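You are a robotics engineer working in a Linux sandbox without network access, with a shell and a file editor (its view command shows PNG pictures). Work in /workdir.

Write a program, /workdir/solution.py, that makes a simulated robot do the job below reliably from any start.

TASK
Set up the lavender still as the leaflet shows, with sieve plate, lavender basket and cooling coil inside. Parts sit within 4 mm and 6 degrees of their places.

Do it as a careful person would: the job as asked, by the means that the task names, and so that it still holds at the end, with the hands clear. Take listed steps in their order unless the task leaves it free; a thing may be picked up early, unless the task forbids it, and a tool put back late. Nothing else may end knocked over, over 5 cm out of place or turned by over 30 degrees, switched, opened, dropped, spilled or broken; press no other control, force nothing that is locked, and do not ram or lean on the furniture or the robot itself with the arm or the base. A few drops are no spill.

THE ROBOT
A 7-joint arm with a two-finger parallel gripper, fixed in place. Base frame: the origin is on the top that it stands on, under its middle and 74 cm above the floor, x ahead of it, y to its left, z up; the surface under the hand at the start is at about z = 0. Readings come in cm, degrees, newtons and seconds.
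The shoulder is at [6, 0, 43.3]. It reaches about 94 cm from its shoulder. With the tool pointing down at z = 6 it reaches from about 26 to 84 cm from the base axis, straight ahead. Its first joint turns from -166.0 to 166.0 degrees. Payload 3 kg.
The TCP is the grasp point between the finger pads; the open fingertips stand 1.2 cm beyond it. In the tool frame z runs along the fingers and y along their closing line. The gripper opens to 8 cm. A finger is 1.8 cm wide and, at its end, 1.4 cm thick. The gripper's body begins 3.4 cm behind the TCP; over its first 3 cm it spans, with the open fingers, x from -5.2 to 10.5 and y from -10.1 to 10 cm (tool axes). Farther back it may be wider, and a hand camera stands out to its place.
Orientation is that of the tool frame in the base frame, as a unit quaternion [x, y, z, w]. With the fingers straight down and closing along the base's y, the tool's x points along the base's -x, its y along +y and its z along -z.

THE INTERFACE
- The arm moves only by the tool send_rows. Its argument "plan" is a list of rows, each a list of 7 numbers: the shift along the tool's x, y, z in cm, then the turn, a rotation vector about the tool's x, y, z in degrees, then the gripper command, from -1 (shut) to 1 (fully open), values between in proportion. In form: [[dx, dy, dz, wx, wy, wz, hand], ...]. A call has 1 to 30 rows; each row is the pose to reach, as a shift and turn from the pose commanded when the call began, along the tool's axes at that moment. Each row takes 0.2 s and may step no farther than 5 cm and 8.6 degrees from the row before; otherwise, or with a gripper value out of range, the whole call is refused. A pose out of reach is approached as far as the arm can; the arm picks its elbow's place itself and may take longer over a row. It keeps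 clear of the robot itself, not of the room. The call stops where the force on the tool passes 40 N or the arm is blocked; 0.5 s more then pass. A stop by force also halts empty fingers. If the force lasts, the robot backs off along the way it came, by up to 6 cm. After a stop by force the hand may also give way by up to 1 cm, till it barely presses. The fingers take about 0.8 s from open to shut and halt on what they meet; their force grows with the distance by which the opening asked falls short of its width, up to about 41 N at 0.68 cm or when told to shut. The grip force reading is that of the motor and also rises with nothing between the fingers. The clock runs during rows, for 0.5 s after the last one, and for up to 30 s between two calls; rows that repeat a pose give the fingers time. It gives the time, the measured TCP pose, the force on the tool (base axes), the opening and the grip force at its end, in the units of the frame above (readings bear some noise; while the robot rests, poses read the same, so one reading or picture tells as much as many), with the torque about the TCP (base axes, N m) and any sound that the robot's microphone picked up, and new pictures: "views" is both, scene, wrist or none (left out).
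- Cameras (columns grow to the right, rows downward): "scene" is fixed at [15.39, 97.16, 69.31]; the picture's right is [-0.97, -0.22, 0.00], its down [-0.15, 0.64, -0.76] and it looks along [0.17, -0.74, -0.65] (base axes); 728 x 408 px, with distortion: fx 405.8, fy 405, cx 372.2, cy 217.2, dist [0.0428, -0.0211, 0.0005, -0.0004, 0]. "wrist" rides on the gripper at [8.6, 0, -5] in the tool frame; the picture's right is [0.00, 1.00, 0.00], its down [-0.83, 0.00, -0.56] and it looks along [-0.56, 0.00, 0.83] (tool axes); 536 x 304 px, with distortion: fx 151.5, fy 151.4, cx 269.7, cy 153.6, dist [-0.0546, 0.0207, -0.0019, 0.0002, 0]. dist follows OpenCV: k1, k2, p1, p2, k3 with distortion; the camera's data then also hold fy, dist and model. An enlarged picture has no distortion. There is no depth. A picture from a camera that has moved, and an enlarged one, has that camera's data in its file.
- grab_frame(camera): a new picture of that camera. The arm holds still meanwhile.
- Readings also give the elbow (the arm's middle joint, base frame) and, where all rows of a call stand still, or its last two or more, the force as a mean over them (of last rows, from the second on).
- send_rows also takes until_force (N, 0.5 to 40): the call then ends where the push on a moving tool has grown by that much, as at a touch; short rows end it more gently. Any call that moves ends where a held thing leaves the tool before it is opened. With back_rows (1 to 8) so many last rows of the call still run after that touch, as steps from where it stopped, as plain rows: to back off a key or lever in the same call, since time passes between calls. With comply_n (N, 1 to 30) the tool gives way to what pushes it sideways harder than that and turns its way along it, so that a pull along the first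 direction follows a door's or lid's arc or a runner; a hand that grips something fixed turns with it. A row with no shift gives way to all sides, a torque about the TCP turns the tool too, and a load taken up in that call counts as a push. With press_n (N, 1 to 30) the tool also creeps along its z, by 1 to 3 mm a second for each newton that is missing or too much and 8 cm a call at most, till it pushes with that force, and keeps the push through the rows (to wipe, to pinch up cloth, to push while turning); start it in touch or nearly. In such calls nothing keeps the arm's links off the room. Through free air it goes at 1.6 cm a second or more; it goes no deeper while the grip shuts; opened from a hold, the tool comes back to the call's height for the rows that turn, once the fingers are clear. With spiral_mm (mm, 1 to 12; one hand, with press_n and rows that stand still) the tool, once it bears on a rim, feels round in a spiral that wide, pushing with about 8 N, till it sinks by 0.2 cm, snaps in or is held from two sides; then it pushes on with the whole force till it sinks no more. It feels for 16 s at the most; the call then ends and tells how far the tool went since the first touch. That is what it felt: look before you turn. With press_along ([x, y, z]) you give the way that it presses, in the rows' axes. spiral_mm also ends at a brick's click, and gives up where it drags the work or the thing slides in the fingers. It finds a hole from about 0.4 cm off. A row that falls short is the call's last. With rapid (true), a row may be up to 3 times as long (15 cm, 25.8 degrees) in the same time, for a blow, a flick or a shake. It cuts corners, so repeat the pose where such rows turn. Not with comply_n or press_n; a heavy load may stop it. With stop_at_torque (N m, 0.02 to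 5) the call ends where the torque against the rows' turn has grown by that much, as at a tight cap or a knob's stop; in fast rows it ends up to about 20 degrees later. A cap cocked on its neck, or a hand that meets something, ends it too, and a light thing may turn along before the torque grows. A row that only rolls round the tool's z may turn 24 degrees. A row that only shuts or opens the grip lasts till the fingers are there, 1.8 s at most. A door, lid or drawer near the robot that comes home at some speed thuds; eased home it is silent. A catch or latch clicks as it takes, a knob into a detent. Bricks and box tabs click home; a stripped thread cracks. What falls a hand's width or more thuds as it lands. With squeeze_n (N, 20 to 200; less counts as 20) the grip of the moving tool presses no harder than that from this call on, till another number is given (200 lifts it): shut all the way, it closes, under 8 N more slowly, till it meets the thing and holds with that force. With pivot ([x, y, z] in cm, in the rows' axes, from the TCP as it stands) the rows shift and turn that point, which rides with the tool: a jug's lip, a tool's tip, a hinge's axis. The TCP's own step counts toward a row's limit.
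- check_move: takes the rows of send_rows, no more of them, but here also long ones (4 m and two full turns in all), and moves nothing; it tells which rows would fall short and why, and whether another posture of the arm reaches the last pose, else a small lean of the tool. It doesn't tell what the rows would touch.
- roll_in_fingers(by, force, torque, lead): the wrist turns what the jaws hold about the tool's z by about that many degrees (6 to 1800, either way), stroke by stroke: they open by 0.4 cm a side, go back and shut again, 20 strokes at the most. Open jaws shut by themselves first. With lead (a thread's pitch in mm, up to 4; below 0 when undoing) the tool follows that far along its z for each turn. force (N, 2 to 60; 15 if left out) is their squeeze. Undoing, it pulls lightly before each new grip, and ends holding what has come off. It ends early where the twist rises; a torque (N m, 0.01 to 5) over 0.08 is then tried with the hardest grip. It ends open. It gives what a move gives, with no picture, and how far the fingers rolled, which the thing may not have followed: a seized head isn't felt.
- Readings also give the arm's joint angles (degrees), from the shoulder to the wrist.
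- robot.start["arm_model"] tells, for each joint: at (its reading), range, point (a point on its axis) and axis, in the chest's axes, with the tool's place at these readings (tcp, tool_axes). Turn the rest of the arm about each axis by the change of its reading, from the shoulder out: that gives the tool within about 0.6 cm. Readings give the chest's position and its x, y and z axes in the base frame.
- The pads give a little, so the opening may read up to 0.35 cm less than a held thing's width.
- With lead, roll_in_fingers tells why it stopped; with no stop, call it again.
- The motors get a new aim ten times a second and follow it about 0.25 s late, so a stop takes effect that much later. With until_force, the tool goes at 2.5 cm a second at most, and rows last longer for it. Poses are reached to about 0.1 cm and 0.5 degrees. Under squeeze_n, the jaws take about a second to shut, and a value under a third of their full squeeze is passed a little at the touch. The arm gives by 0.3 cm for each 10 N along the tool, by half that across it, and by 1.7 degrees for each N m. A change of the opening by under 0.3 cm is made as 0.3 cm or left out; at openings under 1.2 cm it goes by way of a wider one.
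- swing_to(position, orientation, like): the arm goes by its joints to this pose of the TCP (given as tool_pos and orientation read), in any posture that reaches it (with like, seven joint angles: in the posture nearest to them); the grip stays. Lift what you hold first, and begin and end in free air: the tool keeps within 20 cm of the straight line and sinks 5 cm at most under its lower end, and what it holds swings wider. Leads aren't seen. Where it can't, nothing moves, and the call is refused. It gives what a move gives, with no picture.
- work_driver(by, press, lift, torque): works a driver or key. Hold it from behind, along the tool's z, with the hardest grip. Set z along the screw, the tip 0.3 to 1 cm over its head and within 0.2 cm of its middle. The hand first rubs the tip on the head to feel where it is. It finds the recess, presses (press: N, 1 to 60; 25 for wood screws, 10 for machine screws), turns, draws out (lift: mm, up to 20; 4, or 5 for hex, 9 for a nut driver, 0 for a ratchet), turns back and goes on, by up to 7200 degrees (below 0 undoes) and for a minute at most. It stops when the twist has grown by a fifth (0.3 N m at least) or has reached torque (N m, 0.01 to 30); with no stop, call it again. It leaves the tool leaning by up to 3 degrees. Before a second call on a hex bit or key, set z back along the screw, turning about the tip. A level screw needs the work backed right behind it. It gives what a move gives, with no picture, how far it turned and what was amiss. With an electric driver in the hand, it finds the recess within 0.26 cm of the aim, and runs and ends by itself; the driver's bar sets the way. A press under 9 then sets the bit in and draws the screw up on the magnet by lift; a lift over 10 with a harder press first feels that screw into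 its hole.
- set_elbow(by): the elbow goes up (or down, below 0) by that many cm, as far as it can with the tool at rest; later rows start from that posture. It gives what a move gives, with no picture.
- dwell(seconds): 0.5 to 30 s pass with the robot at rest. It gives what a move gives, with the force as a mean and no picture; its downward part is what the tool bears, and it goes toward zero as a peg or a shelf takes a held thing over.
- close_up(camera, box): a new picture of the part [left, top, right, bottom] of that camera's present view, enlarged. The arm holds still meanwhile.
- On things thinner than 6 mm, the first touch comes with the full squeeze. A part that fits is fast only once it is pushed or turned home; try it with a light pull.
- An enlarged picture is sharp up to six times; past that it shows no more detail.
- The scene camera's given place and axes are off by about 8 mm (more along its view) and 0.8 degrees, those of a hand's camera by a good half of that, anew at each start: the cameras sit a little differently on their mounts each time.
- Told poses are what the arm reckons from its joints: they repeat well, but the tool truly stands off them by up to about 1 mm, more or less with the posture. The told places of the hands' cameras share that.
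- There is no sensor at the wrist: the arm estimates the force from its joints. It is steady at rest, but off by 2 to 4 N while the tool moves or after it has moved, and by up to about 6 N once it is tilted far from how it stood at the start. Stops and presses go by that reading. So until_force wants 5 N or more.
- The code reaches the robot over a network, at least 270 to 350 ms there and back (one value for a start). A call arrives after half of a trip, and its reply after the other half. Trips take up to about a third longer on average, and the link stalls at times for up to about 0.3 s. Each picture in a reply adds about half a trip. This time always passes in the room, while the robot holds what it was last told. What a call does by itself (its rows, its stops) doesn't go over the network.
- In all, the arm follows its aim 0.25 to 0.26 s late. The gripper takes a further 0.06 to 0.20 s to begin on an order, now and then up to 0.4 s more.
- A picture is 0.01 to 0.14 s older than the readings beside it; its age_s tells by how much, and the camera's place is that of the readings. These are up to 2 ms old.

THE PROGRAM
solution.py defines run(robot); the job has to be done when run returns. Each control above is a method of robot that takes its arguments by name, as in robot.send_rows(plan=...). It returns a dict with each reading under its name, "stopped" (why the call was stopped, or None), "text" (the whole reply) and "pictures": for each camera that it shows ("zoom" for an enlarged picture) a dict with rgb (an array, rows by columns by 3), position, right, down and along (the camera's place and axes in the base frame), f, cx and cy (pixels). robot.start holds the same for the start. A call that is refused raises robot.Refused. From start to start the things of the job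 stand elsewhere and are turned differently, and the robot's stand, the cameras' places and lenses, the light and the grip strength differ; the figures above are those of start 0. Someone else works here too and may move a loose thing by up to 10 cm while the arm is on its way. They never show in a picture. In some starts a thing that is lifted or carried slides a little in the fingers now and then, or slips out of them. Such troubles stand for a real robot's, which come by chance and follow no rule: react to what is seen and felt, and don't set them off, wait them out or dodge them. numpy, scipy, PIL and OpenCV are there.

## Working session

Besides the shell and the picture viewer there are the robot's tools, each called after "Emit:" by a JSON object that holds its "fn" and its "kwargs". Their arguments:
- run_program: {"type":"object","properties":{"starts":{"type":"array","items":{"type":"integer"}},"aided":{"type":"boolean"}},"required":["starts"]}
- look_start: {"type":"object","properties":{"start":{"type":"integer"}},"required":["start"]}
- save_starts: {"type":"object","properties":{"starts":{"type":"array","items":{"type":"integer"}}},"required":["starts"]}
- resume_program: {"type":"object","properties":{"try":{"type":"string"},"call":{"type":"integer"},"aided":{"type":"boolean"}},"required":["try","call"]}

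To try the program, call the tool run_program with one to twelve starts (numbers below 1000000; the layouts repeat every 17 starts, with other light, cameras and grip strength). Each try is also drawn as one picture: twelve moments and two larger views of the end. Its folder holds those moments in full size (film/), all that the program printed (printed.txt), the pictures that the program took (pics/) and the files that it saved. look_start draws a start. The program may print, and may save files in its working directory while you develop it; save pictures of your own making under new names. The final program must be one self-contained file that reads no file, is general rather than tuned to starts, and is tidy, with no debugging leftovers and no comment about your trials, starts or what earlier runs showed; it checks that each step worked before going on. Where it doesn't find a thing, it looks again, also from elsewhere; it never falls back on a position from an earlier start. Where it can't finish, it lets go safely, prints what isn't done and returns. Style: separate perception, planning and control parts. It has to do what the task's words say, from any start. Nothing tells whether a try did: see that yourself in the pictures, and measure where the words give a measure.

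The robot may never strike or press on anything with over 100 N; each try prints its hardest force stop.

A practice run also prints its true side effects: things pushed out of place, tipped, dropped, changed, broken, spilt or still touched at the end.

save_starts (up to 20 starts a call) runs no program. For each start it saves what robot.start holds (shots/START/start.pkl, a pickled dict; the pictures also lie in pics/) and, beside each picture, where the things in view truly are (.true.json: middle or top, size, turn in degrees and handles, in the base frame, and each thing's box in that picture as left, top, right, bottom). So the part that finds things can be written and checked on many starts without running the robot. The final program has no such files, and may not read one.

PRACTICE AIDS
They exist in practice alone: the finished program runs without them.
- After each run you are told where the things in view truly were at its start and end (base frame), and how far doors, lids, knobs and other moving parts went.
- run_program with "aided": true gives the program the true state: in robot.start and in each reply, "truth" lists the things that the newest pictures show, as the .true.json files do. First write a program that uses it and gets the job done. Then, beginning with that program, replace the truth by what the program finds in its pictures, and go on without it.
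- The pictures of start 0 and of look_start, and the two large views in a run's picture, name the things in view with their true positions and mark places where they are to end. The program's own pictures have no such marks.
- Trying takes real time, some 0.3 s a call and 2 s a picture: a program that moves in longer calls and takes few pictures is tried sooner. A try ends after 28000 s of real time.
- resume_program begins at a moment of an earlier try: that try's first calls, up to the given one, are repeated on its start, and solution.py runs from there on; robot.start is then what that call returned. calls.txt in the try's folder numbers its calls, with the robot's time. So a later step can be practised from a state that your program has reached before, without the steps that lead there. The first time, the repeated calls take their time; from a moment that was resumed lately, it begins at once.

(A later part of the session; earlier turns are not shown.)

```bash
cd /workdir && cat src/e_*.py src/f_*.py
```

```text
# ======================================================================
# Perception: fitting shapes to the edges in pictures
# ======================================================================

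EDGE_CONTRAST = 22.0
EDGE_DIRECTIONS = 8
TABLE_GREY = 175.0

# The ranges of hue, saturation and brightness in which the materials show, once the table is a neutral grey.
ANY_HUE = (-99, 999)
COLOURS = {
    TABLE: (ANY_HUE, (-1, 0.12), (0.35, 0.9)), COPPER: ((-8, 30), (0.35, 2), (0.08, 2)),
    BRASS: ((24, 55), (0.22, 2), (0.2, 2)), STEEL: (ANY_HUE, (-1, 0.16), (0.3, 2)),
    WHITE: (ANY_HUE, (-1, 0.12), (0.4, 2)), IRON: (ANY_HUE, (-1, 0.4), (-1, 0.46)),
    PURPLE: ((243, 280), (0.12, 2), (0.15, 2)), BLUE: ((212, 236), (0.35, 2), (0.15, 2)),
    WOOD: ((28, 45), (0.15, 0.6), (0.5, 2)), CLAY: ((12, 23), (0.4, 0.68), (0.2, 2)),
    GLASS: ((8, 27), (0.35, 2), (0.12, 0.6)), PRINT: (ANY_HUE, (-1, 0.1), (0.72, 2)),
}


class View:
    """An undistorted picture. `optics` holds the colour balance and the error of the camera's mount."""

    def __init__(self, picture, optics, tool, opening):
        self.rgb, self.optics = np.asarray(picture["rgb"]), optics
        u, _, v = np.linalg.svd(np.array([picture["right"], picture["down"], picture["along"]], float).T)
        self.told = frame(picture["position"], u @ v)
        self.f, self.centre = float(picture["f"]), np.array([picture["cx"], picture["cy"]], float)
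        self.size = np.array(self.rgb.shape[1::-1])
        self.tool, self.fingers = tool, fingers_at(round(opening, 1))
        self._layers = {}

    @property
    def camera(self):
        return self.told @ self.optics.mount

    def image(self):
        return cv2.GaussianBlur((self.rgb * self.optics.gain).astype(np.float32), (0, 0), 0.8)

    def tensor(self):
        """How strongly the colour changes along x and y: the sums xx, xy and yy."""
        dx, dy = (cv2.Sobel(self.image, cv2.CV_32F, *order) / 4 for order in ((1, 0), (0, 1)))
        scale = (0.5 + self.image.mean(axis=2) / 255) ** 2
        return [np.sum(a * b, axis=2) / scale for a, b in ((dx, dx), (dx, dy), (dy, dy))]

    def likeness(self):
        """For each material, how much each pixel looks like it."""
        hue, saturation, brightness = cv2.split(cv2.cvtColor(self.image / 255, cv2.COLOR_RGB2HSV))
        channels = (((hue + 40) % 360 - 40, 5), (saturation, 0.07), (brightness, 0.1))
        layers = np.ones((len(COLOURS),) + hue.shape, np.float32)
        for material, ranges in COLOURS.items():
            for (channel, soft), (low, high) in zip(channels, ranges):
                layers[material] *= np.clip(1 + np.minimum(channel - low, high - channel) / soft, 0, 1)
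        busy = (self.tensor[0] + self.tensor[2] > EDGE_CONTRAST ** 2).astype(np.float32)
        layers[PRINT] = np.prod([np.minimum(3 * cv2.blur(x, (31, 31)), 1) for x in (layers[PRINT], busy)], axis=0)
        return (layers * 255).astype(np.uint8)

    def layers(self, slack):
        """The likenesses, followed by maps of the edges that lie within `slack` pixels, one for each direction."""
        if slack not in self._layers:
            xx, xy, yy = self.tensor
            across = [np.sqrt(np.abs(xx * c * c + 2 * xy * c * s + yy * s * s))
                      for c, s, _ in map(level, np.arange(EDGE_DIRECTIONS) * 180 / EDGE_DIRECTIONS)]
            disc = cv2.getStructuringElement(cv2.MORPH_ELLIPSE, (2 * slack + 1,) * 2)
            excess = [np.maximum(g - across[k - EDGE_DIRECTIONS // 2], 0) for k, g in enumerate(across)]
            edges = [cv2.dilate((255 * g / (g + EDGE_CONTRAST)).astype(np.uint8), disc) for g in excess]
            self._layers[slack] = np.concatenate([self.likeness, edges])
        return self._layers[slack]

    def uncovered(self, screens):
        """A mask of the pixels, within the border, that the (body, pose) pairs cover with boards at most."""
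        mask = np.zeros(self.rgb.shape[:2], np.uint8)
        mask[1:-1, 1:-1] = 1
        for body, pose in screens:
            for shape in body.shapes:
                seen = apply(inverse(self.camera) @ pose @ shape.at, shape.corners)
                if seen[:, 2].min() > 0.5 and WOOD not in shape.materials:
                    cv2.fillConvexPoly(mask, cv2.convexHull(self.project(seen).round().astype(np.int32)), 0)
        return mask

    def project(self, seen):
        """Pixels of points that are given in the camera's frame."""
        return self.f * seen[..., :2] / np.maximum(seen[..., 2:], 0.1) + self.centre

    def pixels(self, points):
        return self.project(apply(inverse(self.camera), points))

    def within(self, pixels, border=0):
        return np.all((pixels >= border) & (pixels <= self.size - 1 - border), axis=-1)

    def rays(self, pixels):
        flat = (np.asarray(pixels, float) - self.centre) / self.f
        return np.concatenate([flat, np.ones(flat.shape[:-1] + (1,))], axis=-1) @ self.camera[:3, :3].T

    def sample(self, pixels):
        """Interpolated colours at a two-dimensional array of pixels."""
        return cv2.remap(self.image, pixels.astype(np.float32), None, cv2.INTER_LINEAR, borderMode=cv2.BORDER_REPLICATE)

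    def shows(self, point, reach=0.0):
        """Whether the picture takes in some of the ball round this point."""
        seen = apply(inverse(self.camera), point)
        return seen[2] > 1 and bool(self.within(self.project(seen), -self.f * reach / seen[2]))


def unhidden(points, lens, screens):
    """Which of the points none of the (body, pose) pairs hides from the lens."""
    clear = np.ones(len(points), bool)
    for body, pose in screens:
        own, eye = apply(inverse(pose), points[clear]), apply(inverse(pose), lens)
        clear[clear] = body.cast(own + 0.03 * unit(eye - own), eye - own)[0] > 1
    return clear


class Outline:
    """The edges that a body would show in a view; `screens` are (body, pose) pairs that may hide them."""

    def __init__(self, view, camera, body, pose, screens=(), spacing=4.0):
        self.view = view
        eye = apply(inverse(pose), camera[:3, 3])
        step = spacing * max(np.linalg.norm(eye - body.middle) - body.reach / 3, 3.0) / view.f
        points, tangents = body.edges(eye, step)
        relative = inverse(camera) @ pose
        seen = apply(relative, points)
        keep = np.flatnonzero((seen[:, 2] > 1) & view.within(view.project(seen), 3))
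        keep = keep[unhidden(apply(pose, points[keep]), camera[:3, 3], screens)]
        self.points, self.whole = points[keep], len(points)
        self.pixels = view.project(seen[keep])
        along = view.project(apply(relative, self.points + 0.01 * tangents[keep])) - self.pixels
        self.normals = unit(along)[:, ::-1] * [1, -1]

    def profiles(self, span):
        """The strength of the picture's edges across the outline, from -span to span pixels."""
        across = np.arange(-span - 1, span + 2)[None, :, None] * self.normals[:, None]
        along = self.normals[:, None, ::-1] * [1.5, -1.5]
        strip = sum(self.view.sample(self.pixels[:, None] + across + k * along) for k in (-1, 0, 1)) / 3
        change = np.linalg.norm(strip[:, 2:] - strip[:, :-2], axis=2)
        return change / (0.5 + strip[:, 1:-1].mean(axis=2) / 255)

    def match(self, span):
        """Find the picture's edge beside each point; sets `offsets`, `targets` and `weights`."""
        self.offsets, self.weights = np.zeros(len(self.points)), np.zeros(len(self.points))
        if len(self.points):
            strength = self.profiles(span + 1)
            left, mid, right = strength[:, :-2], strength[:, 1:-1], strength[:, 2:]
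            steps = np.arange(-span, span + 1)
            merit = np.where((mid >= left) & (mid > right), mid / (mid + EDGE_CONTRAST), 0)
            best = np.arange(len(mid)), np.argmax(merit * np.exp(-(steps / (1.2 * span)) ** 2), axis=1)
            curve = np.minimum(left[best] - 2 * mid[best] + right[best], -1e-6)
            self.offsets = steps[best[1]] + np.clip(0.5 * (left[best] - right[best]) / curve, -0.5, 0.5)
            self.weights = np.clip(2 * merit[best] - 0.3, 0, 1)
        self.targets = self.pixels + self.offsets[:, None] * self.normals
        return self

    def misses(self, relative):
        """How far the points lie from their edges if the body stands at `relative` to the camera."""
        return np.sum((self.view.project(apply(relative, self.points)) - self.targets) * self.normals, axis=1)

    def support(self, tolerance=1.3):
        """For each point, how well an edge of the picture bears it out."""
        return np.minimum(self.weights * 2, 1) * (np.abs(self.offsets) < tolerance)


def fit_edges(sightings, slack, spans=(10, 6, 4, 3, 2), spacing=4.0):
    """Adjust parameters, which start at zero, until outlines lie on their pictures' edges.

    `sightings(parameters)` lists (view, camera pose, body, body pose, screens); `slack` tells how far
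    each parameter is expected to be off. Gives the parameters and the last outlines."""
    slack = np.asarray(slack, float)
    values = np.zeros(len(slack))

    def outlines_at(span):
        return [Outline(*sighting, spacing=spacing).match(span) for sighting in sightings(values)]

    for span in spans:
        outlines = outlines_at(span)

        def misses(trial):
            return np.concatenate([o.misses(inverse(s[1]) @ s[3]) for o, s in zip(outlines, sightings(trial))])

        miss = misses(values)
        slopes = np.stack([(misses(values + step) - miss) / 1e-3 for step in np.eye(len(slack)) * 1e-3], axis=1)
        trust = np.concatenate([o.weights for o in outlines]) / 4
        change = np.zeros(len(slack))
        for scale in np.geomspace(span, max(span / 5, 0.5), 6):
            weights = trust / (1 + ((miss + slopes @ change) / scale) ** 2) ** 2
            normal = slopes.T @ (slopes * weights[:, None]) + np.diag(slack ** -2)
            change = -np.linalg.solve(normal, slopes.T @ (weights * miss) + values / slack ** 2)
        values = values + change
    return values, outlines_at(2)


def nudged(pose, values, about=(0, 0, 0)):
    """The pose shifted and turned, along the outer axes, about one of its own points."""
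    pivot = apply(pose, about)
    return frame(pivot + values[:3], rotation_of(values[3:6])) @ frame(-pivot) @ pose


def support_of(outlines):
    """The share of the outlines that the pictures bear out; it is less where little of the body is in view."""
    support = np.concatenate([o.support() for o in outlines])
    return float(support.sum() / (len(support) + 0.2 * max(o.whole for o in outlines) + 1))


# ======================================================================
# Perception: finding things in pictures
# ======================================================================

Find = namedtuple("Find", "score kind pose")

# How far a pose may be off, along and about x, y and z.
RESTING = np.array([0.5, 0.5, 0.03, 0.1, 0.1, 6.0])
LOOSE = np.array([0.5, 0.5, 0.4, 6.0, 6.0, 6.0])


def patches(body, eye, count=11):
    """Points on a body as seen from `eye` and their materials; then points on rays that just miss it."""
    axes = swing(UP, body.middle - eye)
    seen = (body.corners - eye) @ axes
    flat = seen[:, :2] / np.maximum(seen[:, 2:], 0.5)
    spread = np.linspace(-0.5, 0.5, count)
    grid = np.stack(np.meshgrid(spread, spread), axis=-1).reshape(-1, 2)
    grid = (flat.min(axis=0) + flat.max(axis=0)) / 2 + 1.35 * np.ptp(flat, axis=0) * grid
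    rays = np.column_stack([grid, np.ones(len(grid))]) @ axes.T
    reach, materials = body.cast(eye, rays)
    hit = np.isfinite(reach)
    beside = cv2.dilate(hit.reshape(count, count).astype(np.uint8), np.ones((3, 3))).ravel().astype(bool) & ~hit
    around = eye + rays[beside] * np.linalg.norm(body.middle - eye)
    return eye + rays[hit] * reach[hit, None], materials[hit], around


def screens_before(view, point, reach, screens):
    """The fingers, and those of the (body, pose) pairs that may hide some of the ball round a point."""
    lens = view.camera[:3, 3]
    found = [(view.fingers, view.tool)]
    for body, pose in screens:
        middle = apply(pose, body.middle)
        share = np.clip((middle - lens) @ (point - lens) / np.sum((point - lens) ** 2), 0, 1)
        if np.linalg.norm(lens + share * (point - lens) - middle) < body.reach + share * reach:
            found.append((body, pose))
    return found


def overlap(a, b):
    """Whether two finds or things claim the same piece of the table."""
    a, b = (cv2.convexHull(apply(x.pose, x.kind.body.corners)[:, :2].astype(np.float32)) for x in (a, b))
    return cv2.intersectConvexConvex(a, b)[0] > 0.25 * min(cv2.contourArea(a), cv2.contourArea(b))


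class Search:
    """Looks for things in a set of views, among the things that are known."""

    def __init__(self, views, known):
        self.views, self.known = views, known
        self.screens = [(PLINTH, np.eye(4))] + [(t.kind.body, t.pose) for t in known if t.kind is not WALL]

    def masks(self):
        return {view: view.uncovered([(view.fingers, view.tool), *self.screens]) for view in self.views}

    def best_views(self, point, reach, count):
        """The views that show the most of the ball round a point."""
        probes = point + reach * np.array([(0, 0, 0), *map(level, range(0, 360, 60))])
        ranked = []
        for view in self.views:
            if view.shows(point, reach):
                column, row = np.clip(view.pixels(probes), 0, view.size - 1).astype(int).T
                scale = view.f / np.linalg.norm(view.camera[:3, 3] - point)
                ranked.append((np.mean(self.masks[view][row, column]) * scale ** 0.5, view))
        return [view for share, view in sorted(ranked, key=lambda entry: -entry[0])[:count] if share > 0]

    def promise(self, kind, spot, half):
        """How much of the kind's colours and of clear edges shows round a spot, up to 1."""
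        shares = []
        for view in self.best_views(spot, half, 2):
            (x, y), scale = view.pixels(spot).astype(int), view.f / np.linalg.norm(view.camera[:3, 3] - spot)
            span, size = int(scale * (half + kind.body.reach / 3)), scale * np.sort(np.ptp(kind.body.bounds, axis=0))
            window = np.s_[max(y - span, 0):max(y + span, 0), max(x - span, 0):max(x + span, 0)]
            mask = self.masks[view][window]
            coloured = np.sum(np.max([view.likeness[m][window] for m in kind.colours], axis=0) * mask > 128)
            edged = np.sum((view.tensor[0][window] + view.tensor[2][window]) * mask > 25 ** 2)
            shares.append(min(coloured / (0.25 * size[1] * size[2]), edged / (8 * size[2]), 1))
        return np.mean(shares) if shares else 0.0

    def scores(self, kind, pose, views, offsets, step):
        """How well the kind matches at the pose when shifted by each of the offsets, which are `step` apart."""
        sums, counts = np.zeros((3, len(offsets))), np.zeros((3, len(offsets)))
        for view in views:
            relative, mask = inverse(view.camera) @ pose, self.masks[view]
            eye = inverse(relative)[:3, 3]
            points, tangents = kind.body.edges(eye, kind.body.reach / 5)
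            along = view.project(apply(relative, points + 0.01 * tangents)) - view.project(apply(relative, points))
            direction = np.arctan2(along[:, 0], -along[:, 1]) / np.pi * EDGE_DIRECTIONS
            surface, materials, around = patches(kind.body, eye)
            groups = ((points, len(COLOURS) + direction.round().astype(int) % EDGE_DIRECTIONS),
                      (surface, materials), (around, np.full(len(around), TABLE)))
            layers = view.layers(int(0.5 * step * view.f / view.camera[2, 3]))
            shifts = (offsets @ view.camera[:3, :3]).astype(np.float32)
            for k, (spots, layer) in enumerate(groups):
                x, y, z = apply(relative, spots).astype(np.float32).T[:, :, None] + shifts.T[:, None]
                z = view.f / np.maximum(z, 1)
                column = np.clip(x * z + np.float32(view.centre[0] + 0.5), 0, view.size[0] - 1).astype(np.int32)
                row = np.clip(y * z + np.float32(view.centre[1] + 0.5), 0, view.size[1] - 1).astype(np.int32)
                index = row * view.size[0] + column
                seen = mask.take(index)
                sums[k] += np.sum(layers.take(index + layer[:, None] * mask.size) * seen, axis=0) / max(len(spots), 1)
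                counts[k] += np.sum(seen, axis=0) / max(len(spots), 1)
        edges, surface, around = sums / 255 / (counts + 0.15)
        return edges * surface * (0.5 + 0.5 * around)

    def best_near(self, kind, poses, half, view_count):
        """The best match when the kind is slid up to `half` from these poses, which share their middle."""
        step = np.clip(kind.body.reach / 14, 0.3, 1.5)
        line = np.arange(-half, half + step, step)
        offsets = np.stack(np.meshgrid(line, line, [0.0]), axis=-1).reshape(-1, 3)
        views = self.best_views(apply(poses[0], kind.body.middle), max(half, kind.body.reach / 2), view_count)
        scores = np.array([self.scores(kind, pose, views, offsets, step) for pose in poses])
        which, where = np.unravel_index(scores.argmax(), scores.shape)
        return Find(scores.max(), kind, moved(poses[which], offsets[where]))

    def vacant(self, find):
        """Whether a thing can be there: parts may lie on the boards, and nothing is behind the wall."""
        for thing in self.known:
            if thing.kind is WALL:
                if apply(inverse(thing.pose) @ find.pose, find.kind.body.middle)[1] > WALL.body.middle[1] + 2:
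                    return False
            elif not (find.kind.on and thing.kind in (STAND, PARTS_BOARD)) and overlap(find, thing):
                return False
        return True

    def candidates(self, kind, tilts, centre=(0, 0, 0), radius=88.0, count=3):
        """The best matches within `radius` of a point, fitted to the edges and rated."""
        half = max(5.0, 0.6 * kind.body.reach)
        cells = math.ceil((radius - half) / 2 / half)
        line = np.arange(-cells, cells + 1) * 2 * half
        spots = [np.add(centre, (x, y, 0)) for x in line for y in line if math.hypot(x, y) < radius + half / 2]
        spots = [spot for spot in spots if self.promise(kind, spot + UP * min(kind.body.middle[2], 4), half) > 0.35]
        stride = 120 if kind.period == 120 else 30
        rough = [self.best_near(kind, [moved(pose, spot) for pose in kind.attitudes(tilt, stride)], half, 2)
                 for tilt in tilts for spot in spots]
        found, seen = [], []
        for find in sorted(rough, key=lambda find: -find.score):
            middle = apply(find.pose, kind.body.middle)
            if len(found) < count and all(np.linalg.norm(middle - other) > half / 2 for other in seen) and self.vacant(find):
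                seen.append(middle)
                turns = np.arange(-stride / 2, stride / 2 + 1, 7.5) if kind.period or abs(find.pose[2, 2]) < 0.99 else [0]
                flips = (0, 180) if len(turns) > 1 and stride == 30 else (0,)
                poses = [nudged(find.pose, (0, 0, 0, 0, 0, a + b), kind.body.middle) for a in turns for b in flips]
                pose = self.best_near(kind, poses, half / 2, 3).pose
                found.append(self.fitted(kind, pose, RESTING * max(1, kind.body.reach / 8)))
        return sorted(found, key=lambda find: -find.score)

    def fitted(self, kind, pose, slack, spans=(8, 5, 3, 2)):
        """The pose fitted to the edges, with a rating of how well edges and colours agree with it."""
        body, middle = kind.body, apply(pose, kind.body.middle)
        sights = [(view, screens_before(view, middle, body.reach, self.screens))
                  for view in self.views if view.shows(middle, body.reach / 2)]
        if not sights:
            return Find(0.0, kind, pose)

        def sightings(values):
            trial = nudged(pose, values, body.middle)
            return [(view, view.camera, body, trial, screens) for view, screens in sights]

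        values, outlines = fit_edges(sightings, slack, spans)
        return Find(support_of(outlines) * colour_match(sightings(values)), kind, nudged(pose, values, body.middle))


def colour_match(sightings):
    """The share of the visible surface that has the colour of its material."""
    total, count = 0.0, 5
    for view, camera, body, pose, screens in sightings:
        points, materials, _ = patches(body, apply(inverse(pose), camera[:3, 3]), 19)
        points = apply(pose, points)
        keep = unhidden(points, camera[:3, 3], screens) & view.within(view.pixels(points))
        column, row = view.pixels(points[keep]).round().astype(int).T
        total, count = total + np.sum(view.likeness[materials[keep], row, column] / 255), count + np.sum(keep)
    return total / count
```

```bash
cd /workdir && cat src/g_*.py src/h_*.py src/i_*.py
```

```text
# ======================================================================
# Perception: what stands where on the table
# ======================================================================

PLAUSIBLE, CONVINCING = 0.3, 0.5


class Optics:
    """What is learnt about the hand camera: the colour balance, and how it truly sits on its mount."""

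    def __init__(self):
        self.gain, self.mount = np.ones(3), np.eye(4)

    def balance(self, views):
        """Take the commonest colour near the robot, the table's, for a neutral grey."""
        ground = np.array([level(a) * r for a in range(-70, 71, 2) for r in range(22, 56, 2)])
        colours = []
        for view in views:
            pixels = view.pixels(ground)
            column, row = pixels[view.within(pixels)].astype(int).T
            colours.append(view.rgb[row, column].astype(float))
        colours = np.concatenate(colours)
        self.gain = TABLE_GREY / np.median(colours[np.ptp(colours, axis=1) < 0.25 * colours.max(axis=1)], axis=0)

    def calibrate(self, views, stand, screens):
        """Fit the mount and the stand's pose together."""
        sights = [(view, screens_before(view, stand.middle, STAND.body.reach, screens))
                  for view in views if view.shows(stand.middle, 12)]

        def sightings(values):
            mount, pose = self.mount @ nudged(np.eye(4), values[6:]), nudged(stand.pose, values[:6])
            return [(view, view.told @ mount, STAND.body, pose, hiding) for view, hiding in sights]

        values, outlines = fit_edges(sightings, [*RESTING, *[0.5] * 3, *[0.4] * 3], (16, 10, 6, 4, 3, 2))
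        self.mount, stand.pose = self.mount @ nudged(np.eye(4), values[6:]), nudged(stand.pose, values[:6])
        return support_of(outlines)


class Scene:
    """The stand, the parts and the other things, as last seen."""

    def __init__(self, optics):
        self.optics, self.stand, self.others = optics, Thing(STAND), []
        self.parts = [Thing(kind) for kind in PARTS]
        self.named = {thing.name: thing for thing in [self.stand, *self.parts]}

    def things(self, *without):
        return [t for t in [self.stand, *self.parts, *self.others] if t.pose is not None and t not in without]

    def search(self, views, *without):
        return Search(views, self.things(*without))

    def missing(self):
        return [thing for thing in [self.stand, *self.parts] if thing.pose is None]

    def survey(self, views):
        """Find whatever is still missing in views from above."""
        if self.stand.pose is None:
            self.stand.pose = next((f.pose for f in self.search(views).candidates(STAND, (0,), radius=70, count=2)
                                    if f.score > 0.2), None)
            if self.stand.pose is None:
                return
            self.optics.calibrate(views, self.stand, self.search(views, self.stand).screens)
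        self.find_parts_board(views)
        self.find_leaflet(views)
        self.find_small_things(views)

    def find_parts_board(self, views):
        """The swan neck stands in this board, and tells it from other boards."""
        neck, search = self.named["swan neck"], self.search(views)
        if neck.pose is None:
            pairs = [(board, search.fitted(neck.kind, board.pose @ NECK_ON_BOARD, RESTING / 2))
                     for find in search.candidates(PARTS_BOARD, (0,)) for half_turn in (0, 180)
                     for board in [search.fitted(PARTS_BOARD, nudged(find.pose, (0, 0, 0, 0, 0, half_turn),
                                                                     PARTS_BOARD.body.middle), RESTING)]]
            for board, found in sorted(pairs, key=lambda pair: -pair[0].score - pair[1].score)[:1]:
                if min(board.score, found.score) > PLAUSIBLE:
                    neck.pose = found.pose
                    self.others.append(Thing(PARTS_BOARD, board.pose))

    def find_leaflet(self, views):
        if not any(thing.kind is LEAFLET for thing in self.others):
            for find in self.search(views).candidates(LEAFLET, (0,), radius=100, count=2)[:1]:
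                if find.score > PLAUSIBLE:
                    self.others += [Thing(LEAFLET, find.pose), Thing(WALL, find.pose)]

    def find_small_things(self, views):
        """Give each piece of the table to the kind that matches it best; parts may also lie on their sides."""
        kinds = [part.kind for part in self.missing() if part.name != "swan neck"]
        search = self.search(views)
        holes = [thing.pose @ hole for thing in self.others if thing.kind is PARTS_BOARD for hole in BOARD_HOLES]
        finds = [find for kind in kinds for find in search.candidates(kind, (0,))]
        finds += [search.fitted(kind, pose, (0.2, 0.2, 0.4, 0.5, 0.5, 1)) for kind in kinds for pose in holes
                  if kind.body.shapes[0].start[:2, 0].max() < 0.8]
        finds += [find for kind in (PLANT, PHIAL) for find in search.candidates(kind, (0,), radius=112, count=5)]
        sure = assigned(finds, CONVINCING)
        search = Search(views, self.things() + sure)
        for kind in kinds:
            if not any(find.kind is kind for find in sure):
                finds += search.candidates(kind, kind.rests)
        for find in assigned(finds, PLAUSIBLE):
            if find.kind.on:
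                self.named[find.kind.name].pose = find.pose
            else:
                self.others.append(Thing(find.kind, find.pose))


def assigned(finds, least):
    """The best finds that leave each other room, one for each part."""
    taken = []
    for find in sorted(finds, key=lambda find: -find.score):
        if find.score > least and not any(find.kind.on and other.kind is find.kind or overlap(find, other) for other in taken):
            taken.append(find)
    return taken
# ======================================================================
# Planning: free space, grasps, ways in and out, and paths
# ======================================================================

TRAVEL_MARGIN = 2.0
LEAST_ROOM = 0.12
PICK_GAPS, RELEASE_GAPS = (2.0, 1.0), (1.2, 0.6)  # how much wider than the part the fingers open
LOOKOUT_HEIGHT = 13.5  # the empty hand comes in above every loose part

Grasp = namedtuple("Grasp", "cost tool width")  # the tool's pose in the part's frame
Visit = namedtuple("Visit", "cost route joints opening")  # tool poses from the spot outward; the posture at the last
Plan = namedtuple("Plan", "cost grasp pick place")


PALM_FIELD, FINGER_FIELD = Field(PALM, 0.2), Field(Body(*fingers_at(0.0).shapes[:3]), 0.08)
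HAND_CORNERS = np.concatenate([fingers_at(FULL_OPENING).corners, PALM.corners])


def hand_distance(tool, opening, columns):
    """How far the hand is from the nearest of the points, which are the columns of an array."""
    back = inverse(tool).astype(np.float32)
    own = back[:3, :3] @ columns + back[:3, 3:]
    palm = PALM_FIELD.nearest(own)
    own[1] = np.abs(own[1]) - opening / 2
    return min(palm, FINGER_FIELD.nearest(own))


def columns_of(points):
    return np.ascontiguousarray(points.T, np.float32)


class Space:
    """The things on the table as clouds of points, with the room that the robot has among them."""

    PLINTH_POINTS = PLINTH.surface(1.2)
    PLINTH_COLUMNS = columns_of(PLINTH_POINTS[PLINTH_POINTS[:, 2] < 60])
    # Balls that cover the arm: the joint whose frame holds the ball, its place in that frame, its radius.
    BALLS = ((2, (4, 0, -12), 7.0), (3, (0, 0, 0), 8.5), (3, (-8, 0, 9), 7.0), (3, (-8, 0, 18), 7.0),
             (4, (0, 4, -11), 7.0), (4, (0, -4, -11), 7.0), (5, (0, 5, 0), 6.5), (5, (0, -5, 0), 6.5),
             (6, (0, 0, -4), 5.5), (6, (0, 0, 1), 5.5))

    def __init__(self, kinematics, things):
        self.kinematics = kinematics
        clouds = [apply(thing.pose, thing.kind.points) for thing in things]
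        self.clouds = [columns_of(cloud) for cloud in clouds]
        self.lows = np.array([cloud.min(axis=0) for cloud in clouds]).reshape(-1, 3)
        self.highs = np.array([cloud.max(axis=0) for cloud in clouds]).reshape(-1, 3)
        self.tree = cKDTree(np.concatenate(clouds + [self.PLINTH_POINTS]))

    def hand_room(self, tool, opening, limit=TRAVEL_MARGIN):
        """The room round the hand; the fingertips may come close to the table, and the robot shuns its plinth."""
        corners = apply(tool, HAND_CORNERS)
        low, high = corners.min(axis=0) - limit, corners.max(axis=0) + limit
        if low[2] + limit < 0.08:
            return 0.0
        room = min(limit, np.min(corners[:, 2] + np.where(HAND_CORNERS[:, 2] > -1, 0.9, -0.3)))
        for k in np.flatnonzero(np.all((self.lows < high) & (self.highs > low), axis=1)):
            room = min(room, hand_distance(tool, opening, self.clouds[k]))
            if room < 0:
                return room
        if low[0] < 16 and low[1] < 23 and high[1] > -14:
            room = min(room, hand_distance(tool, FULL_OPENING, self.PLINTH_COLUMNS) - 0.6)
        return room

    def load_room(self, tool, load, limit=TRAVEL_MARGIN):
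        """The room round the points of a held part, which are given in the tool's frame."""
        points = apply(tool, load)
        return min(limit, points[:, 2].min(), self.tree.query(points, distance_upper_bound=limit)[0].min())

    def arm_room(self, joints, limit=TRAVEL_MARGIN):
        frames = self.kinematics.frames(joints)
        centres = np.stack([frames[..., k, :3, :3] @ at + frames[..., k, :3, 3] for k, at, _ in self.BALLS], axis=-2)
        reach = np.minimum(self.tree.query(centres, distance_upper_bound=10 + limit)[0], centres[..., 2])
        return np.minimum((reach - [radius for _, _, radius in self.BALLS]).min(axis=-1), limit)

    def room(self, tool, opening, load, limit=TRAVEL_MARGIN):
        room = self.hand_room(tool, opening, limit)
        return room if load is None or room <= 0 else self.load_room(tool, load, room)


@functools.lru_cache(maxsize=None)
def grasps_of(kind):
    """The ways to hold a part, the handiest first."""
    found = []
    tilts = [0] + [sign * t for t in (8, 15, 22, 30, 40, 50, 60, 75, 90, 110, 130, 150) for sign in (-1, 1)] + [180]
    for hold, tilt in itertools.product(kind.holds, tilts):
        upward = math.copysign(1, math.cos(math.radians(tilt)) + 1e-6)
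        rise = FINGERTIP * abs(math.cos(math.radians(tilt))) + PAD_HALF_WIDTH * abs(math.sin(math.radians(tilt)))
        length = hold.high - hold.low
        for tips in np.arange(-0.72, length - 0.6, 0.45 if length < 4 else 0.9):
            overlap = min(length, tips + 2 * PAD_HALF_WIDTH) - max(tips, 0)
            height = (hold.low if upward > 0 else hold.high) + upward * (tips + rise)
            tool = hold.at @ tool_down((0, 0, height), 0, tilt)
            if overlap > 0.6 and hand_distance(tool, hold.width + 0.8, columns_of(kind.points)) > 0.1:
                above = np.clip((tool[2, 3] - kind.weight[2]) / 2, -1, 1)
                cost = hold.cost + min(abs(tilt), 90) / 30 + 1.5 * (1.6 - min(overlap, 1.6)) + 0.5 * (1 - above)
                found.append(Grasp(cost, tool, hold.width))
    return sorted(found, key=lambda grasp: grasp.cost)


def spins(kind, pose):
    """All the poses in which the part looks as it does in this one."""
    return [pose @ turn(z=a) for a in range(0, 360, kind.period or 10)]


def load_of(kind, grasp):
    """Points on the part, in the tool's frame."""
    return apply(inverse(grasp.tool), kind.bulk.surface(1.0))


class Planner:
    """Plans for one part among the other things, from the posture that the arm has now."""

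    def __init__(self, kinematics, things, joints, failed=()):
        self.kinematics, self.joints, self.failed = kinematics, np.asarray(joints), failed
        self.space = Space(kinematics, things)

    def distance(self, joints):
        """A cost for the way from the present posture."""
        return np.abs((joints - self.joints) / (400, 300, 300, 300, 300, 300, 300)).sum(axis=-1)

    def transfer(self, kind, pose, depth, goals):
        """The best grasp with which the part can be taken from `depth` deep in a seat and set at one of the goals."""
        best, bound, patience = None, 25.0, np.inf
        for grasp in grasps_of(kind):
            patience -= 1
            if grasp.cost + 1.0 >= bound or patience < 0:
                break
            pick = self.visit(kind, spins(kind, pose), grasp, depth, PICK_GAPS, bound - grasp.cost, LOOKOUT_HEIGHT)
            place = pick and self.placing(kind, goals, grasp, bound - grasp.cost - pick.cost)
            if place:
                best = Plan(grasp.cost + pick.cost + place.cost, grasp, pick, place)
                bound, patience = best.cost - 0.4, 4 * (pick.cost + place.cost) ** 1.5
        return best

    def placing(self, kind, goals, grasp, bound=25.0):
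        """The best way to set the held part at one of the goals: (pose, depth of the seat) pairs, the best first."""
        for goal, depth in goals:
            visit = self.visit(kind, spins(kind, goal), grasp, depth, RELEASE_GAPS, bound)
            if visit:
                return visit
        return None

    def visit(self, kind, poses, grasp, depth, gaps, bound, height=0.0):
        """The best way for the hand to come to the part, or to leave it, at one of these poses."""
        tools = np.array(poses) @ grasp.tool
        efforts = self.kinematics.least_costs(tools, lambda q: self.kinematics.strain(q) + self.distance(q))
        openings = [min(grasp.width + extra, FULL_OPENING) for extra in gaps]
        queue = [(effort, k, None, None) for k, effort in enumerate(efforts) if tools[k, 2, 2] < 0.3
                 and not any(np.all(np.less(gap(tools[k], other), (1, 12))) for other in self.failed)]
        heapq.heapify(queue)
        best, tries = None, 0
        while queue and queue[0][0] < bound - 0.2 and tries < (3 if best else 9):
            _, k, cost, opening = heapq.heappop(queue)
            if cost is None:
                cost, opening = min((0.5 * n + self.crowding(self.space.hand_room(tools[k], opening, 1.2)), opening)
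                                    for n, opening in enumerate(openings))
                heapq.heappush(queue, (efforts[k] + cost, k, cost, opening))
                continue
            tries += 1
            for extra, route in self.routes(kind, poses[k], grasp, depth, opening, height):
                effort, joints = self.postures_along(route)
                if cost + extra + effort < bound:
                    bound = cost + extra + effort
                    best = Visit(bound, route, joints, opening)
                if effort < efforts[k] + 0.7:
                    break
        return best

    @staticmethod
    def crowding(room):
        return 3.0 * (1.2 - room) ** 2 if room >= LEAST_ROOM else np.inf

    def routes(self, kind, pose, grasp, depth, opening, height):
        """Ways out to free air: straight up for the depth of the seat, then on upward or at a slant."""
        tool, load = pose @ grasp.tool, load_of(kind, grasp)
        own = columns_of(apply(pose, kind.points))
        outward = level(heading(tool[:3, 3] - self.kinematics.shoulder))
        for extra, way in ((0.0, UP), (0.3, unit(UP + 0.5 * outward)), (0.6, unit(UP + 1.5 * outward)),
                           (0.5, unit(0.3 * UP - tool[:3, 2]))):
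            first = depth + 3.0 if extra else depth + 1.0
            offsets = [UP * h for h in np.linspace(0, first, int(first) + 1)[1:]]
            offsets += [UP * first + way * s for s in np.arange(1.0, 19.0)]
            tightest, at_start = 1.2, None
            for offset in offsets:
                there = moved(tool, offset)
                room = self.space.hand_room(there, opening, TRAVEL_MARGIN + 0.3)
                beside = hand_distance(there, opening, own)
                carried = self.space.load_room(there, load, TRAVEL_MARGIN + 0.3) if offset[2] > depth + 0.9 else None
                at_start = carried if at_start is None else at_start
                tightest = min(tightest, room)
                if room < LEAST_ROOM or beside < 0.05 or (carried is not None and carried < min(0.7, at_start - 0.2)):
                    break
                if offset[2] > max(first, 5.0, height - tool[2, 3]) and min(room, beside, carried) > TRAVEL_MARGIN + 0.2:
                    yield extra + self.crowding(tightest) / 3, [tool, moved(tool, UP * first), there]
                    break

    def postures_along(self, route):
        """The cost of the arm's postures along a route, and its posture at the outer end."""
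        kinematics = self.kinematics
        inner, outer = kinematics.postures(route[0]), kinematics.postures(route[-1])
        if not len(outer):
            return np.inf, None
        change = np.abs(inner[:, None] - outer).max(axis=2)
        hard = kinematics.strain(inner)[:, None] + np.maximum(change - 30, 0) / 10
        blocked = self.space.arm_room(inner) < 1.0
        ahead = np.where(blocked[:, None], np.inf, hard).min(axis=0)

        def cost(joints):
            nearest = np.abs(joints[:, None, 3:] - outer[:, 3:]).max(axis=2) + 0.1 * np.abs(joints[:, None, 2] - outer[:, 2])
            own = kinematics.strain(joints) + np.where(self.space.arm_room(joints) < TRAVEL_MARGIN, np.inf, 0)
            return np.maximum(own, ahead[nearest.argmin(axis=1)]) + 0.2 * own + self.distance(joints)

        joints = kinematics.best(route[-1], cost)
        return cost(joints[None])[0], joints

    def path(self, goal, opening, load=None):
        """Postures through which the arm can swing to the posture `goal`, or None."""
        ends = [self.escapes(self.joints, opening, load), self.escapes(goal, opening, load)]
        pairs = sorted(itertools.product(*ends), key=lambda pair: pair[0][0] + pair[1][0])
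        for (_, first, first_free), (_, last, last_free) in pairs:
            if first_free() and last_free() and self.free(first, last, opening, load):
                stops = [self.joints, first, last, goal]
                return [b for a, b in zip(stops, stops[1:]) if a is not b]
        return None

    def escapes(self, joints, opening, load):
        """The posture itself and others above it: (cost, posture, test of the way between them)."""
        tool = self.kinematics.tool(joints)
        outward = level(heading(tool[:3, 3] - self.kinematics.shoulder))
        found = [(0.0, joints, lambda: True)]
        for rise, out in itertools.product((0, 5, 10, 16, 23, 32, 42), (0, -9, 9, -20, 18)):
            if (rise or out) and tool[2, 3] + rise < 62:
                other = self.kinematics.best(moved(tool, rise * UP + out * outward), lambda q: (
                    self.kinematics.strain(q) + np.sum(((q - joints) / 40) ** 2, axis=-1)))
                if other is not None and self.kinematics.margin(other) > 3:
                    test = functools.partial(self.free, joints, other, opening, load)
                    found.append((rise + abs(out) / 2 + np.abs(other - joints).max() / 20, other,
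                                  functools.lru_cache(None)(test)))
        return found

    def free(self, first, last, opening, load):
        """Whether the joints can go straight from one posture to the other; less room will do near tight ends."""
        count = int(np.sum(np.abs(last - first) * (0.6, 0.6, 0.3, 0.5, 0.25, 0.25, 0.12)) / 1.2) + 2
        joints = np.linspace(first, last, count)
        tools = self.kinematics.tool(joints)
        here = self.space.room(self.kinematics.tool(self.joints), opening, load)
        gone = np.linalg.norm(tools[:, :3, 3] - self.kinematics.tool(self.joints)[:3, 3], axis=1)
        needed = np.minimum(TRAVEL_MARGIN, max(here, 0.3) - 0.2 + gone / 8) - 0.01
        if np.any(self.space.arm_room(joints) < needed - 1.0) or np.any(tools[:, 2, 2] > 0.4):
            return False
        order = sorted(range(count), key=lambda k: (k % 8 > 0, k % 2))
        return all(self.space.room(tools[k], opening, load) >= needed[k] for k in order)
# ======================================================================
# Control: the arm and the gripper
# ======================================================================

class Trouble(Exception):
    """A step did not go as planned."""


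class Slipped(Trouble):
    """The held part has left the fingers."""


class Arm:
    """Moves the robot and keeps its latest readings."""

    ROW_TIME, MOST_ROWS = 0.2, 30
    HOP = np.array([45, 40, 45, 45, 60, 45, 100])

    def __init__(self, robot):
        self.robot, self.kinematics = robot, Kinematics(robot.start)
        self.asked, self.held_width = FULL_OPENING, None
        self.read(robot.start)

    def read(self, reply):
        self.tool = frame(reply["tool_pos"], Rotation.from_quat(reply["orientation"]).as_matrix())
        self.joints, self.opening = np.array(reply["joint angles"], float), float(reply["gripper_width"])
        self.force = np.array(reply["force"], float)
        if self.held_width is not None and self.opening < self.held_width - min(0.6 * self.held_width, 1.2):
            self.held_width = None
            raise Slipped("the part has left the fingers")
        return reply["stopped"]

    def rows_to(self, target, count):
        """Rows that lead straight from the measured pose to the target."""
        steps = [between(np.eye(4), inverse(self.tool) @ target, (k + 1) / count) for k in range(count)]
        return [[*map(float, T[:3, 3]), *map(float, vector_of(T[:3, :3])), self.asked / 4 - 1] for T in steps]

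    def slide(self, target, speed=2.5, touch=12.0):
        """Move in a straight line, in cm a second, till the push grows by `touch`. Tells whether the way was free."""
        while True:
            distance, angle = gap(self.tool, target)
            count = max(1, math.ceil(max(distance / speed, angle / (5 * speed)) / self.ROW_TIME))
            guard = {} if touch is None else {"until_force": touch}
            if self.read(self.robot.send_rows(plan=self.rows_to(target, count)[:self.MOST_ROWS], views="none", **guard)):
                return False
            left, askew = gap(self.tool, target)
            if count <= self.MOST_ROWS:
                return left < 0.6 and askew < 2.5
            if left + askew / 5 > distance + angle / 5 - speed:
                return False

    def settle(self, target, tolerance=0.04):
        """Trim away what is left of a small error."""
        for _ in range(3):
            distance, angle = gap(self.tool, target)
            if distance < tolerance and angle < 0.35 or not self.slide(target, touch=None if distance < 0.3 else 12.0):
                break

    def can_slide(self, *poses):
        """Ask the robot whether it would get through these poses."""
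        return "every row is in reach" in self.robot.check_move(plan=[self.rows_to(T, 1)[0] for T in poses])["text"]

    def swing(self, joints, halvings=2):
        """Go straight in the joints, in hops that the robot takes as they are."""
        hops = math.ceil(np.max(np.abs(joints - self.joints) / self.HOP) - 1e-6)
        for posture in np.linspace(self.joints, joints, max(hops, 1) + 1)[1:]:
            self.hop(posture, halvings)

    def hop(self, joints, halvings):
        tool = self.kinematics.tool(joints)
        try:
            reply = self.robot.swing_to(position=tool[:3, 3].tolist(), like=joints.tolist(),
                                        orientation=Rotation.from_matrix(tool[:3, :3]).as_quat().tolist())
        except self.robot.Refused as refusal:
            if not halvings:
                raise Trouble(f"a swing was refused: {refusal}") from None
            self.hop((self.joints + joints) / 2, halvings - 1)
            self.hop(joints, halvings - 1)
            return
        stopped = self.read(reply)
        if stopped:
            raise Trouble(f"a swing was stopped: {stopped}")

    def fingers(self, opening, **options):
        self.asked = float(opening)
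        self.read(self.robot.send_rows(plan=[[0.0] * 6 + [self.asked / 4 - 1]], views="none", **options))

    def open(self, opening):
        self.held_width = None
        if abs(opening - self.asked) > 0.05:
            self.fingers(opening)

    def grip(self, width, squeeze):
        """Shut the fingers; tells whether they hold something of about this width."""
        self.fingers(0.0, squeeze_n=squeeze)
        if abs(self.opening - width) < 0.45:
            self.held_width = self.opening
        return self.held_width is not None
```

```bash
cd /workdir && for f in common worlds d3 p1 lg mo e7; do echo "## $f"; cat dev/$f.py; done; ls runs start0/pics
```

```text
## common
import os,sys,pickle,time,json; sys.path.insert(0,'/workdir/dev')
exec(open('/workdir/dev/head.py').read())
for _f in sorted(f[:-3] for f in os.listdir('/workdir/src')): exec(open(f'/workdir/src/{_f}.py').read())
from lg import load,bgr,mont
np.set_printoptions(precision=2,suppress=True,linewidth=170)
def overlay(view,outs,s=2,crop=True):
    im=cv2.resize(view.rgb[:,:,::-1],None,fx=s,fy=s,interpolation=cv2.INTER_CUBIC)
    for o in outs:
        for p,k in zip(o.pixels,o.support()):
            x,y=((p+.5)*s-.5).round().astype(int); im[max(y-(s>1),0):y+1,max(x-(s>1),0):x+1]=(0,255,0) if k>.3 else (255,0,255)
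    return im
class Opt:
    def __init__(s): s.mount=np.eye(4); s.gain=np.ones(3)
def mkview(e,o=None): return View(e['pic'],o or Opt(),frame(e['p'],e['R']),e['w'])
def truthof(L):
    T={}
    for e in L:
        for t in e['truth'] or []: T.setdefault(t['name'],t)
    return T
## worlds
from common import *
import glob
def rundir(s): return glob.glob(f'/workdir/runs/01[12]_start{s}')[0]
def survey(s):
    L=pickle.load(open(rundir(s)+'/log.pkl','rb'))
    for e in L: e['pic']['rgb']=cv2.imdecode(e['pic']['png'],1)
    return L
def truths(s):
    T=[]
    def add(t):
        if not any(u['name']==t['name'] and np.linalg.norm(np.subtract(u['centre'],t['centre']))<2 for u in T): T.append(t)
    for e in pickle.load(open(rundir(s)+'/log.pkl','rb')):
        for t in e['truth'] or []: add(t)
    for d in glob.glob('/workdir/shots/*'):
        if int(os.path.basename(d))%17==s:
            for f in glob.glob(d+'/pics/*.true.json')+glob.glob(d+'/*.true.json'):
                j=json.load(open(f)); j=j if isinstance(j,list) else j.get('things',j)
                for t in j:
                    if t['name'] in ('lavender plant','oil phial','leaflet','parts board'): add(t)
    return T
if __name__=='__main__':
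  for s in range(17):
    T=truths(s)
    print(s,[(t['name'][:9],t['centre'][:2],t['yaw']) for t in T if t['name'] in ('lavender plant','leaflet')],[(t['name'],t['centre'],t['yaw'],t['tilt'],t['size']) for t in T if t['tilt']>3])
KINDS={k.name:k for k in (STAND,*PARTS,PARTS_BOARD,LEAFLET,PLANT,PHIAL)}
def pose_of(t):
    """model pose from a truth entry (upright things only)"""
    c=np.array(t['centre'],float); k=KINDS[t['name']]; z0=t['foot_top_z'][0]
    T=frame([c[0],c[1],0])@turn(z=t['yaw'])
    if t['tilt']>3: return None
    if 'ring' in k.name: return T@shift(y=-0.7,z=z0)
    if k.name=='swan neck': return T@shift(x=-8,z=z0)
    if k.name=='parts board': return T@shift(x=-8,y=3.5)
    if k.name in('leaflet','still stand','lavender plant'): return T
    return T@shift(z=z0)
KINDS['still stand']=STAND
## d3
from worlds import *
def detect(s):
    o=Optics(); V=[mkview(e,o) for e in survey(s)]; T=truths(s)
    t0=time.time(); o.balance(V); sc=Scene(o); sc.survey(V); dt=time.time()-t0
    out=[]; errs=[]
    for t in sc.things():
        if t.kind is WALL: continue
        tr=[u for u in T if KINDS[u['name']] is t.kind]
        e=min([np.linalg.norm(t.middle[:2]-u['centre'][:2]) for u in tr]+[99]) if t.kind is not LEAFLET else min([np.linalg.norm(t.pose[:2,3]-u['centre'][:2]) for u in tr]+[99])
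        sc_=sc.search(V,t).fitted(t.kind,t.pose,RESTING/100,(2,)).score
        if t.kind.on and e<(1.9 if "ring" in t.name else 1.0): errs.append((round(float(sc_),2),t.name[:10]))
        else: out.append('%s(%.0f,%.0f|%.0f) s%.2f e%.1f'%(t.name[-7:],*t.middle[:2],heading(t.pose[:3,0]),sc_,e))
    print(s,'%.0fs'%dt,'MISSING' if sc.missing() else '',[t.name for t in sc.missing()],len(errs),sorted(errs)[:2],'; '.join(out),flush=True)
    pickle.dump(dict(things=[(t.name,t.pose) for t in sc.things()],gain=o.gain,mount=o.mount),open(f'/workdir/dev/w{s}.pkl','wb'))
if __name__=='__main__':
    for s in map(int,sys.argv[1:]): detect(s)
## p1
from worlds import *
KINDS['wall']=WALL
START=pickle.load(open('/workdir/shots/0/start.pkl','rb'))
def world(s):
    W=pickle.load(open(f'/workdir/dev/w{s}.pkl','rb')); sc=Scene(Optics())
    for n,p in W['things']:
        if n in sc.named: sc.named[n].pose=p
        else: sc.others.append(Thing(KINDS[n],p))
    if s==1: sc.named['funnel'].pose=shift(18,-78.8)
    return sc
def goal_of(sc,part):
    g=sc.named[part.kind.on].pose@part.kind.seat
    if part.name=='swan neck': g=frame(g[:3,3])@turn(z=heading(sc.named['cooling coil'].pose[:3,3]-g[:3,3]))
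    return g
def tilt_of(g): return math.degrees(math.atan2(-g.tool[2,0],-g.tool[2,2]))
if __name__=='__main__':
  K=Kinematics(START)
  for s in map(int,sys.argv[1:]):
    sc=world(s); q=np.array(START['joint angles'],float); out=[]; T0=time.time()
    for part in sc.parts:
        t0=time.time(); k=part.kind; g=goal_of(sc,part)
        depth=2.2 if k.name=='swan neck' or (k.name in('cooling coil','funnel') and any(t.kind is PARTS_BOARD and overlap(t,part) for t in sc.others)) else 0
        plan=Planner(K,sc.things(part),q).transfer(k,part.pose,depth,[(g,k.depth)]); t1=time.time()
        if plan is None: out.append(k.name+' NOPLAN'); part.pose=g; continue
        a=Planner(K,sc.things(),q).path(plan.pick.joints,plan.pick.opening)
        b=Planner(K,sc.things(part),plan.pick.joints).path(plan.place.joints,plan.grasp.width,load_of(k,plan.grasp))
        q=plan.place.joints; part.pose=g
        out.append('%s c%.1f(%.1f %.1f) t%.0f p%s%s %.0f+%.0fs'%(k.name.split()[-1][:6],plan.cost,plan.pick.cost,plan.place.cost,tilt_of(plan.grasp),len(a) if a else 'NONE',len(b) if b else 'NONE',t1-t0,time.time()-t1))
    print(s,'%.0fs'%(time.time()-T0),' | '.join(out),flush=True)
## lg
import pickle,cv2,numpy as np,sys,glob
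sys.path.insert(0,'/workdir/dev')
from mo import mont
def load(run,start=None,name='log.pkl'):
    d=glob.glob(f'/workdir/runs/{run:03d}_*' if start is None else f'/workdir/runs/{run:03d}_start{start}')[0]
    L=pickle.load(open(d+'/'+name,'rb'))
    for e in L: e['pic']['rgb']=cv2.imdecode(e['pic']['png'],1)
    return L
def bgr(e): return e['pic']['rgb'][:,:,::-1].copy()
## mo
import sys,cv2,numpy as np,glob
def mont(ims,cols,out,scale=1,labels=None):
    h=max(i.shape[0] for i in ims); w=max(i.shape[1] for i in ims); L=[]
    for k,i in enumerate(ims):
        c=np.zeros((h,w,3),np.uint8); c[:i.shape[0],:i.shape[1]]=i
        if scale!=1: c=cv2.resize(c,None,fx=scale,fy=scale,interpolation=cv2.INTER_CUBIC if scale>1 else cv2.INTER_AREA)
        if labels: cv2.putText(c,str(labels[k]),(4,16),0,.55,(0,0,0),3); cv2.putText(c,str(labels[k]),(4,16),0,.55,(0,255,255),1)
        L.append(c)
    while len(L)%cols: L.append(np.zeros_like(L[0]))
    cv2.imwrite(out,np.vstack([np.hstack(L[i:i+cols]) for i in range(0,len(L),cols)]))
if __name__=='__main__':
    f=sys.argv[3:]; mont([cv2.imread(a) for a in f],int(sys.argv[1]),'v/a.png',float(sys.argv[2]),[a.split('/')[-1][:-4] for a in f])
## e7
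import pickle
LOG=[]
def shot(robot,arm,tag,box):
    r=robot.close_up(camera='wrist',box=box); q=dict(r['pictures']['zoom']); q['png']=cv2.imencode('.png',q.pop('rgb'))[1]
    LOG.append(dict(tag=tag,cam='zoom',pic=q,p=arm.tool[:3,3].copy(),R=arm.tool[:3,:3].copy(),q=arm.joints,w=arm.opening,truth=r.get('truth')))
def run(robot):
    arm=Arm(robot); K=arm.kinematics
    arm.slide(moved(arm.tool,UP*(42-arm.tool[2,3])),15,None)
    az=list(range(-105,96,40))
    if arm.tool[1,3]>0: az=az[::-1]
    for a in az:
        arm.swing(K.best(tool_down(np.array([6,0,42])+level(a)*45,a,-18),K.strain))
        shot(robot,arm,'inner',[134,0,402,152]); shot(robot,arm,'outer',[134,90,402,242])
    pickle.dump(LOG,open('log.pkl','wb'))
runs:
002_start1
003_start6
004_start10
005_start10
006_start10
007_start2
007_start4
007_start8
009_start10
009_start2
010_start8
011_start0
011_start1
011_start2
011_start3
011_start4
011_start5
011_start6
011_start7
011_start8
012_start10
012_start11
012_start12
012_start13
012_start14
012_start15
012_start16
012_start9
013_start2

start0/pics:
000_scene.json
000_scene.png
000_wrist.json
000_wrist.png
```

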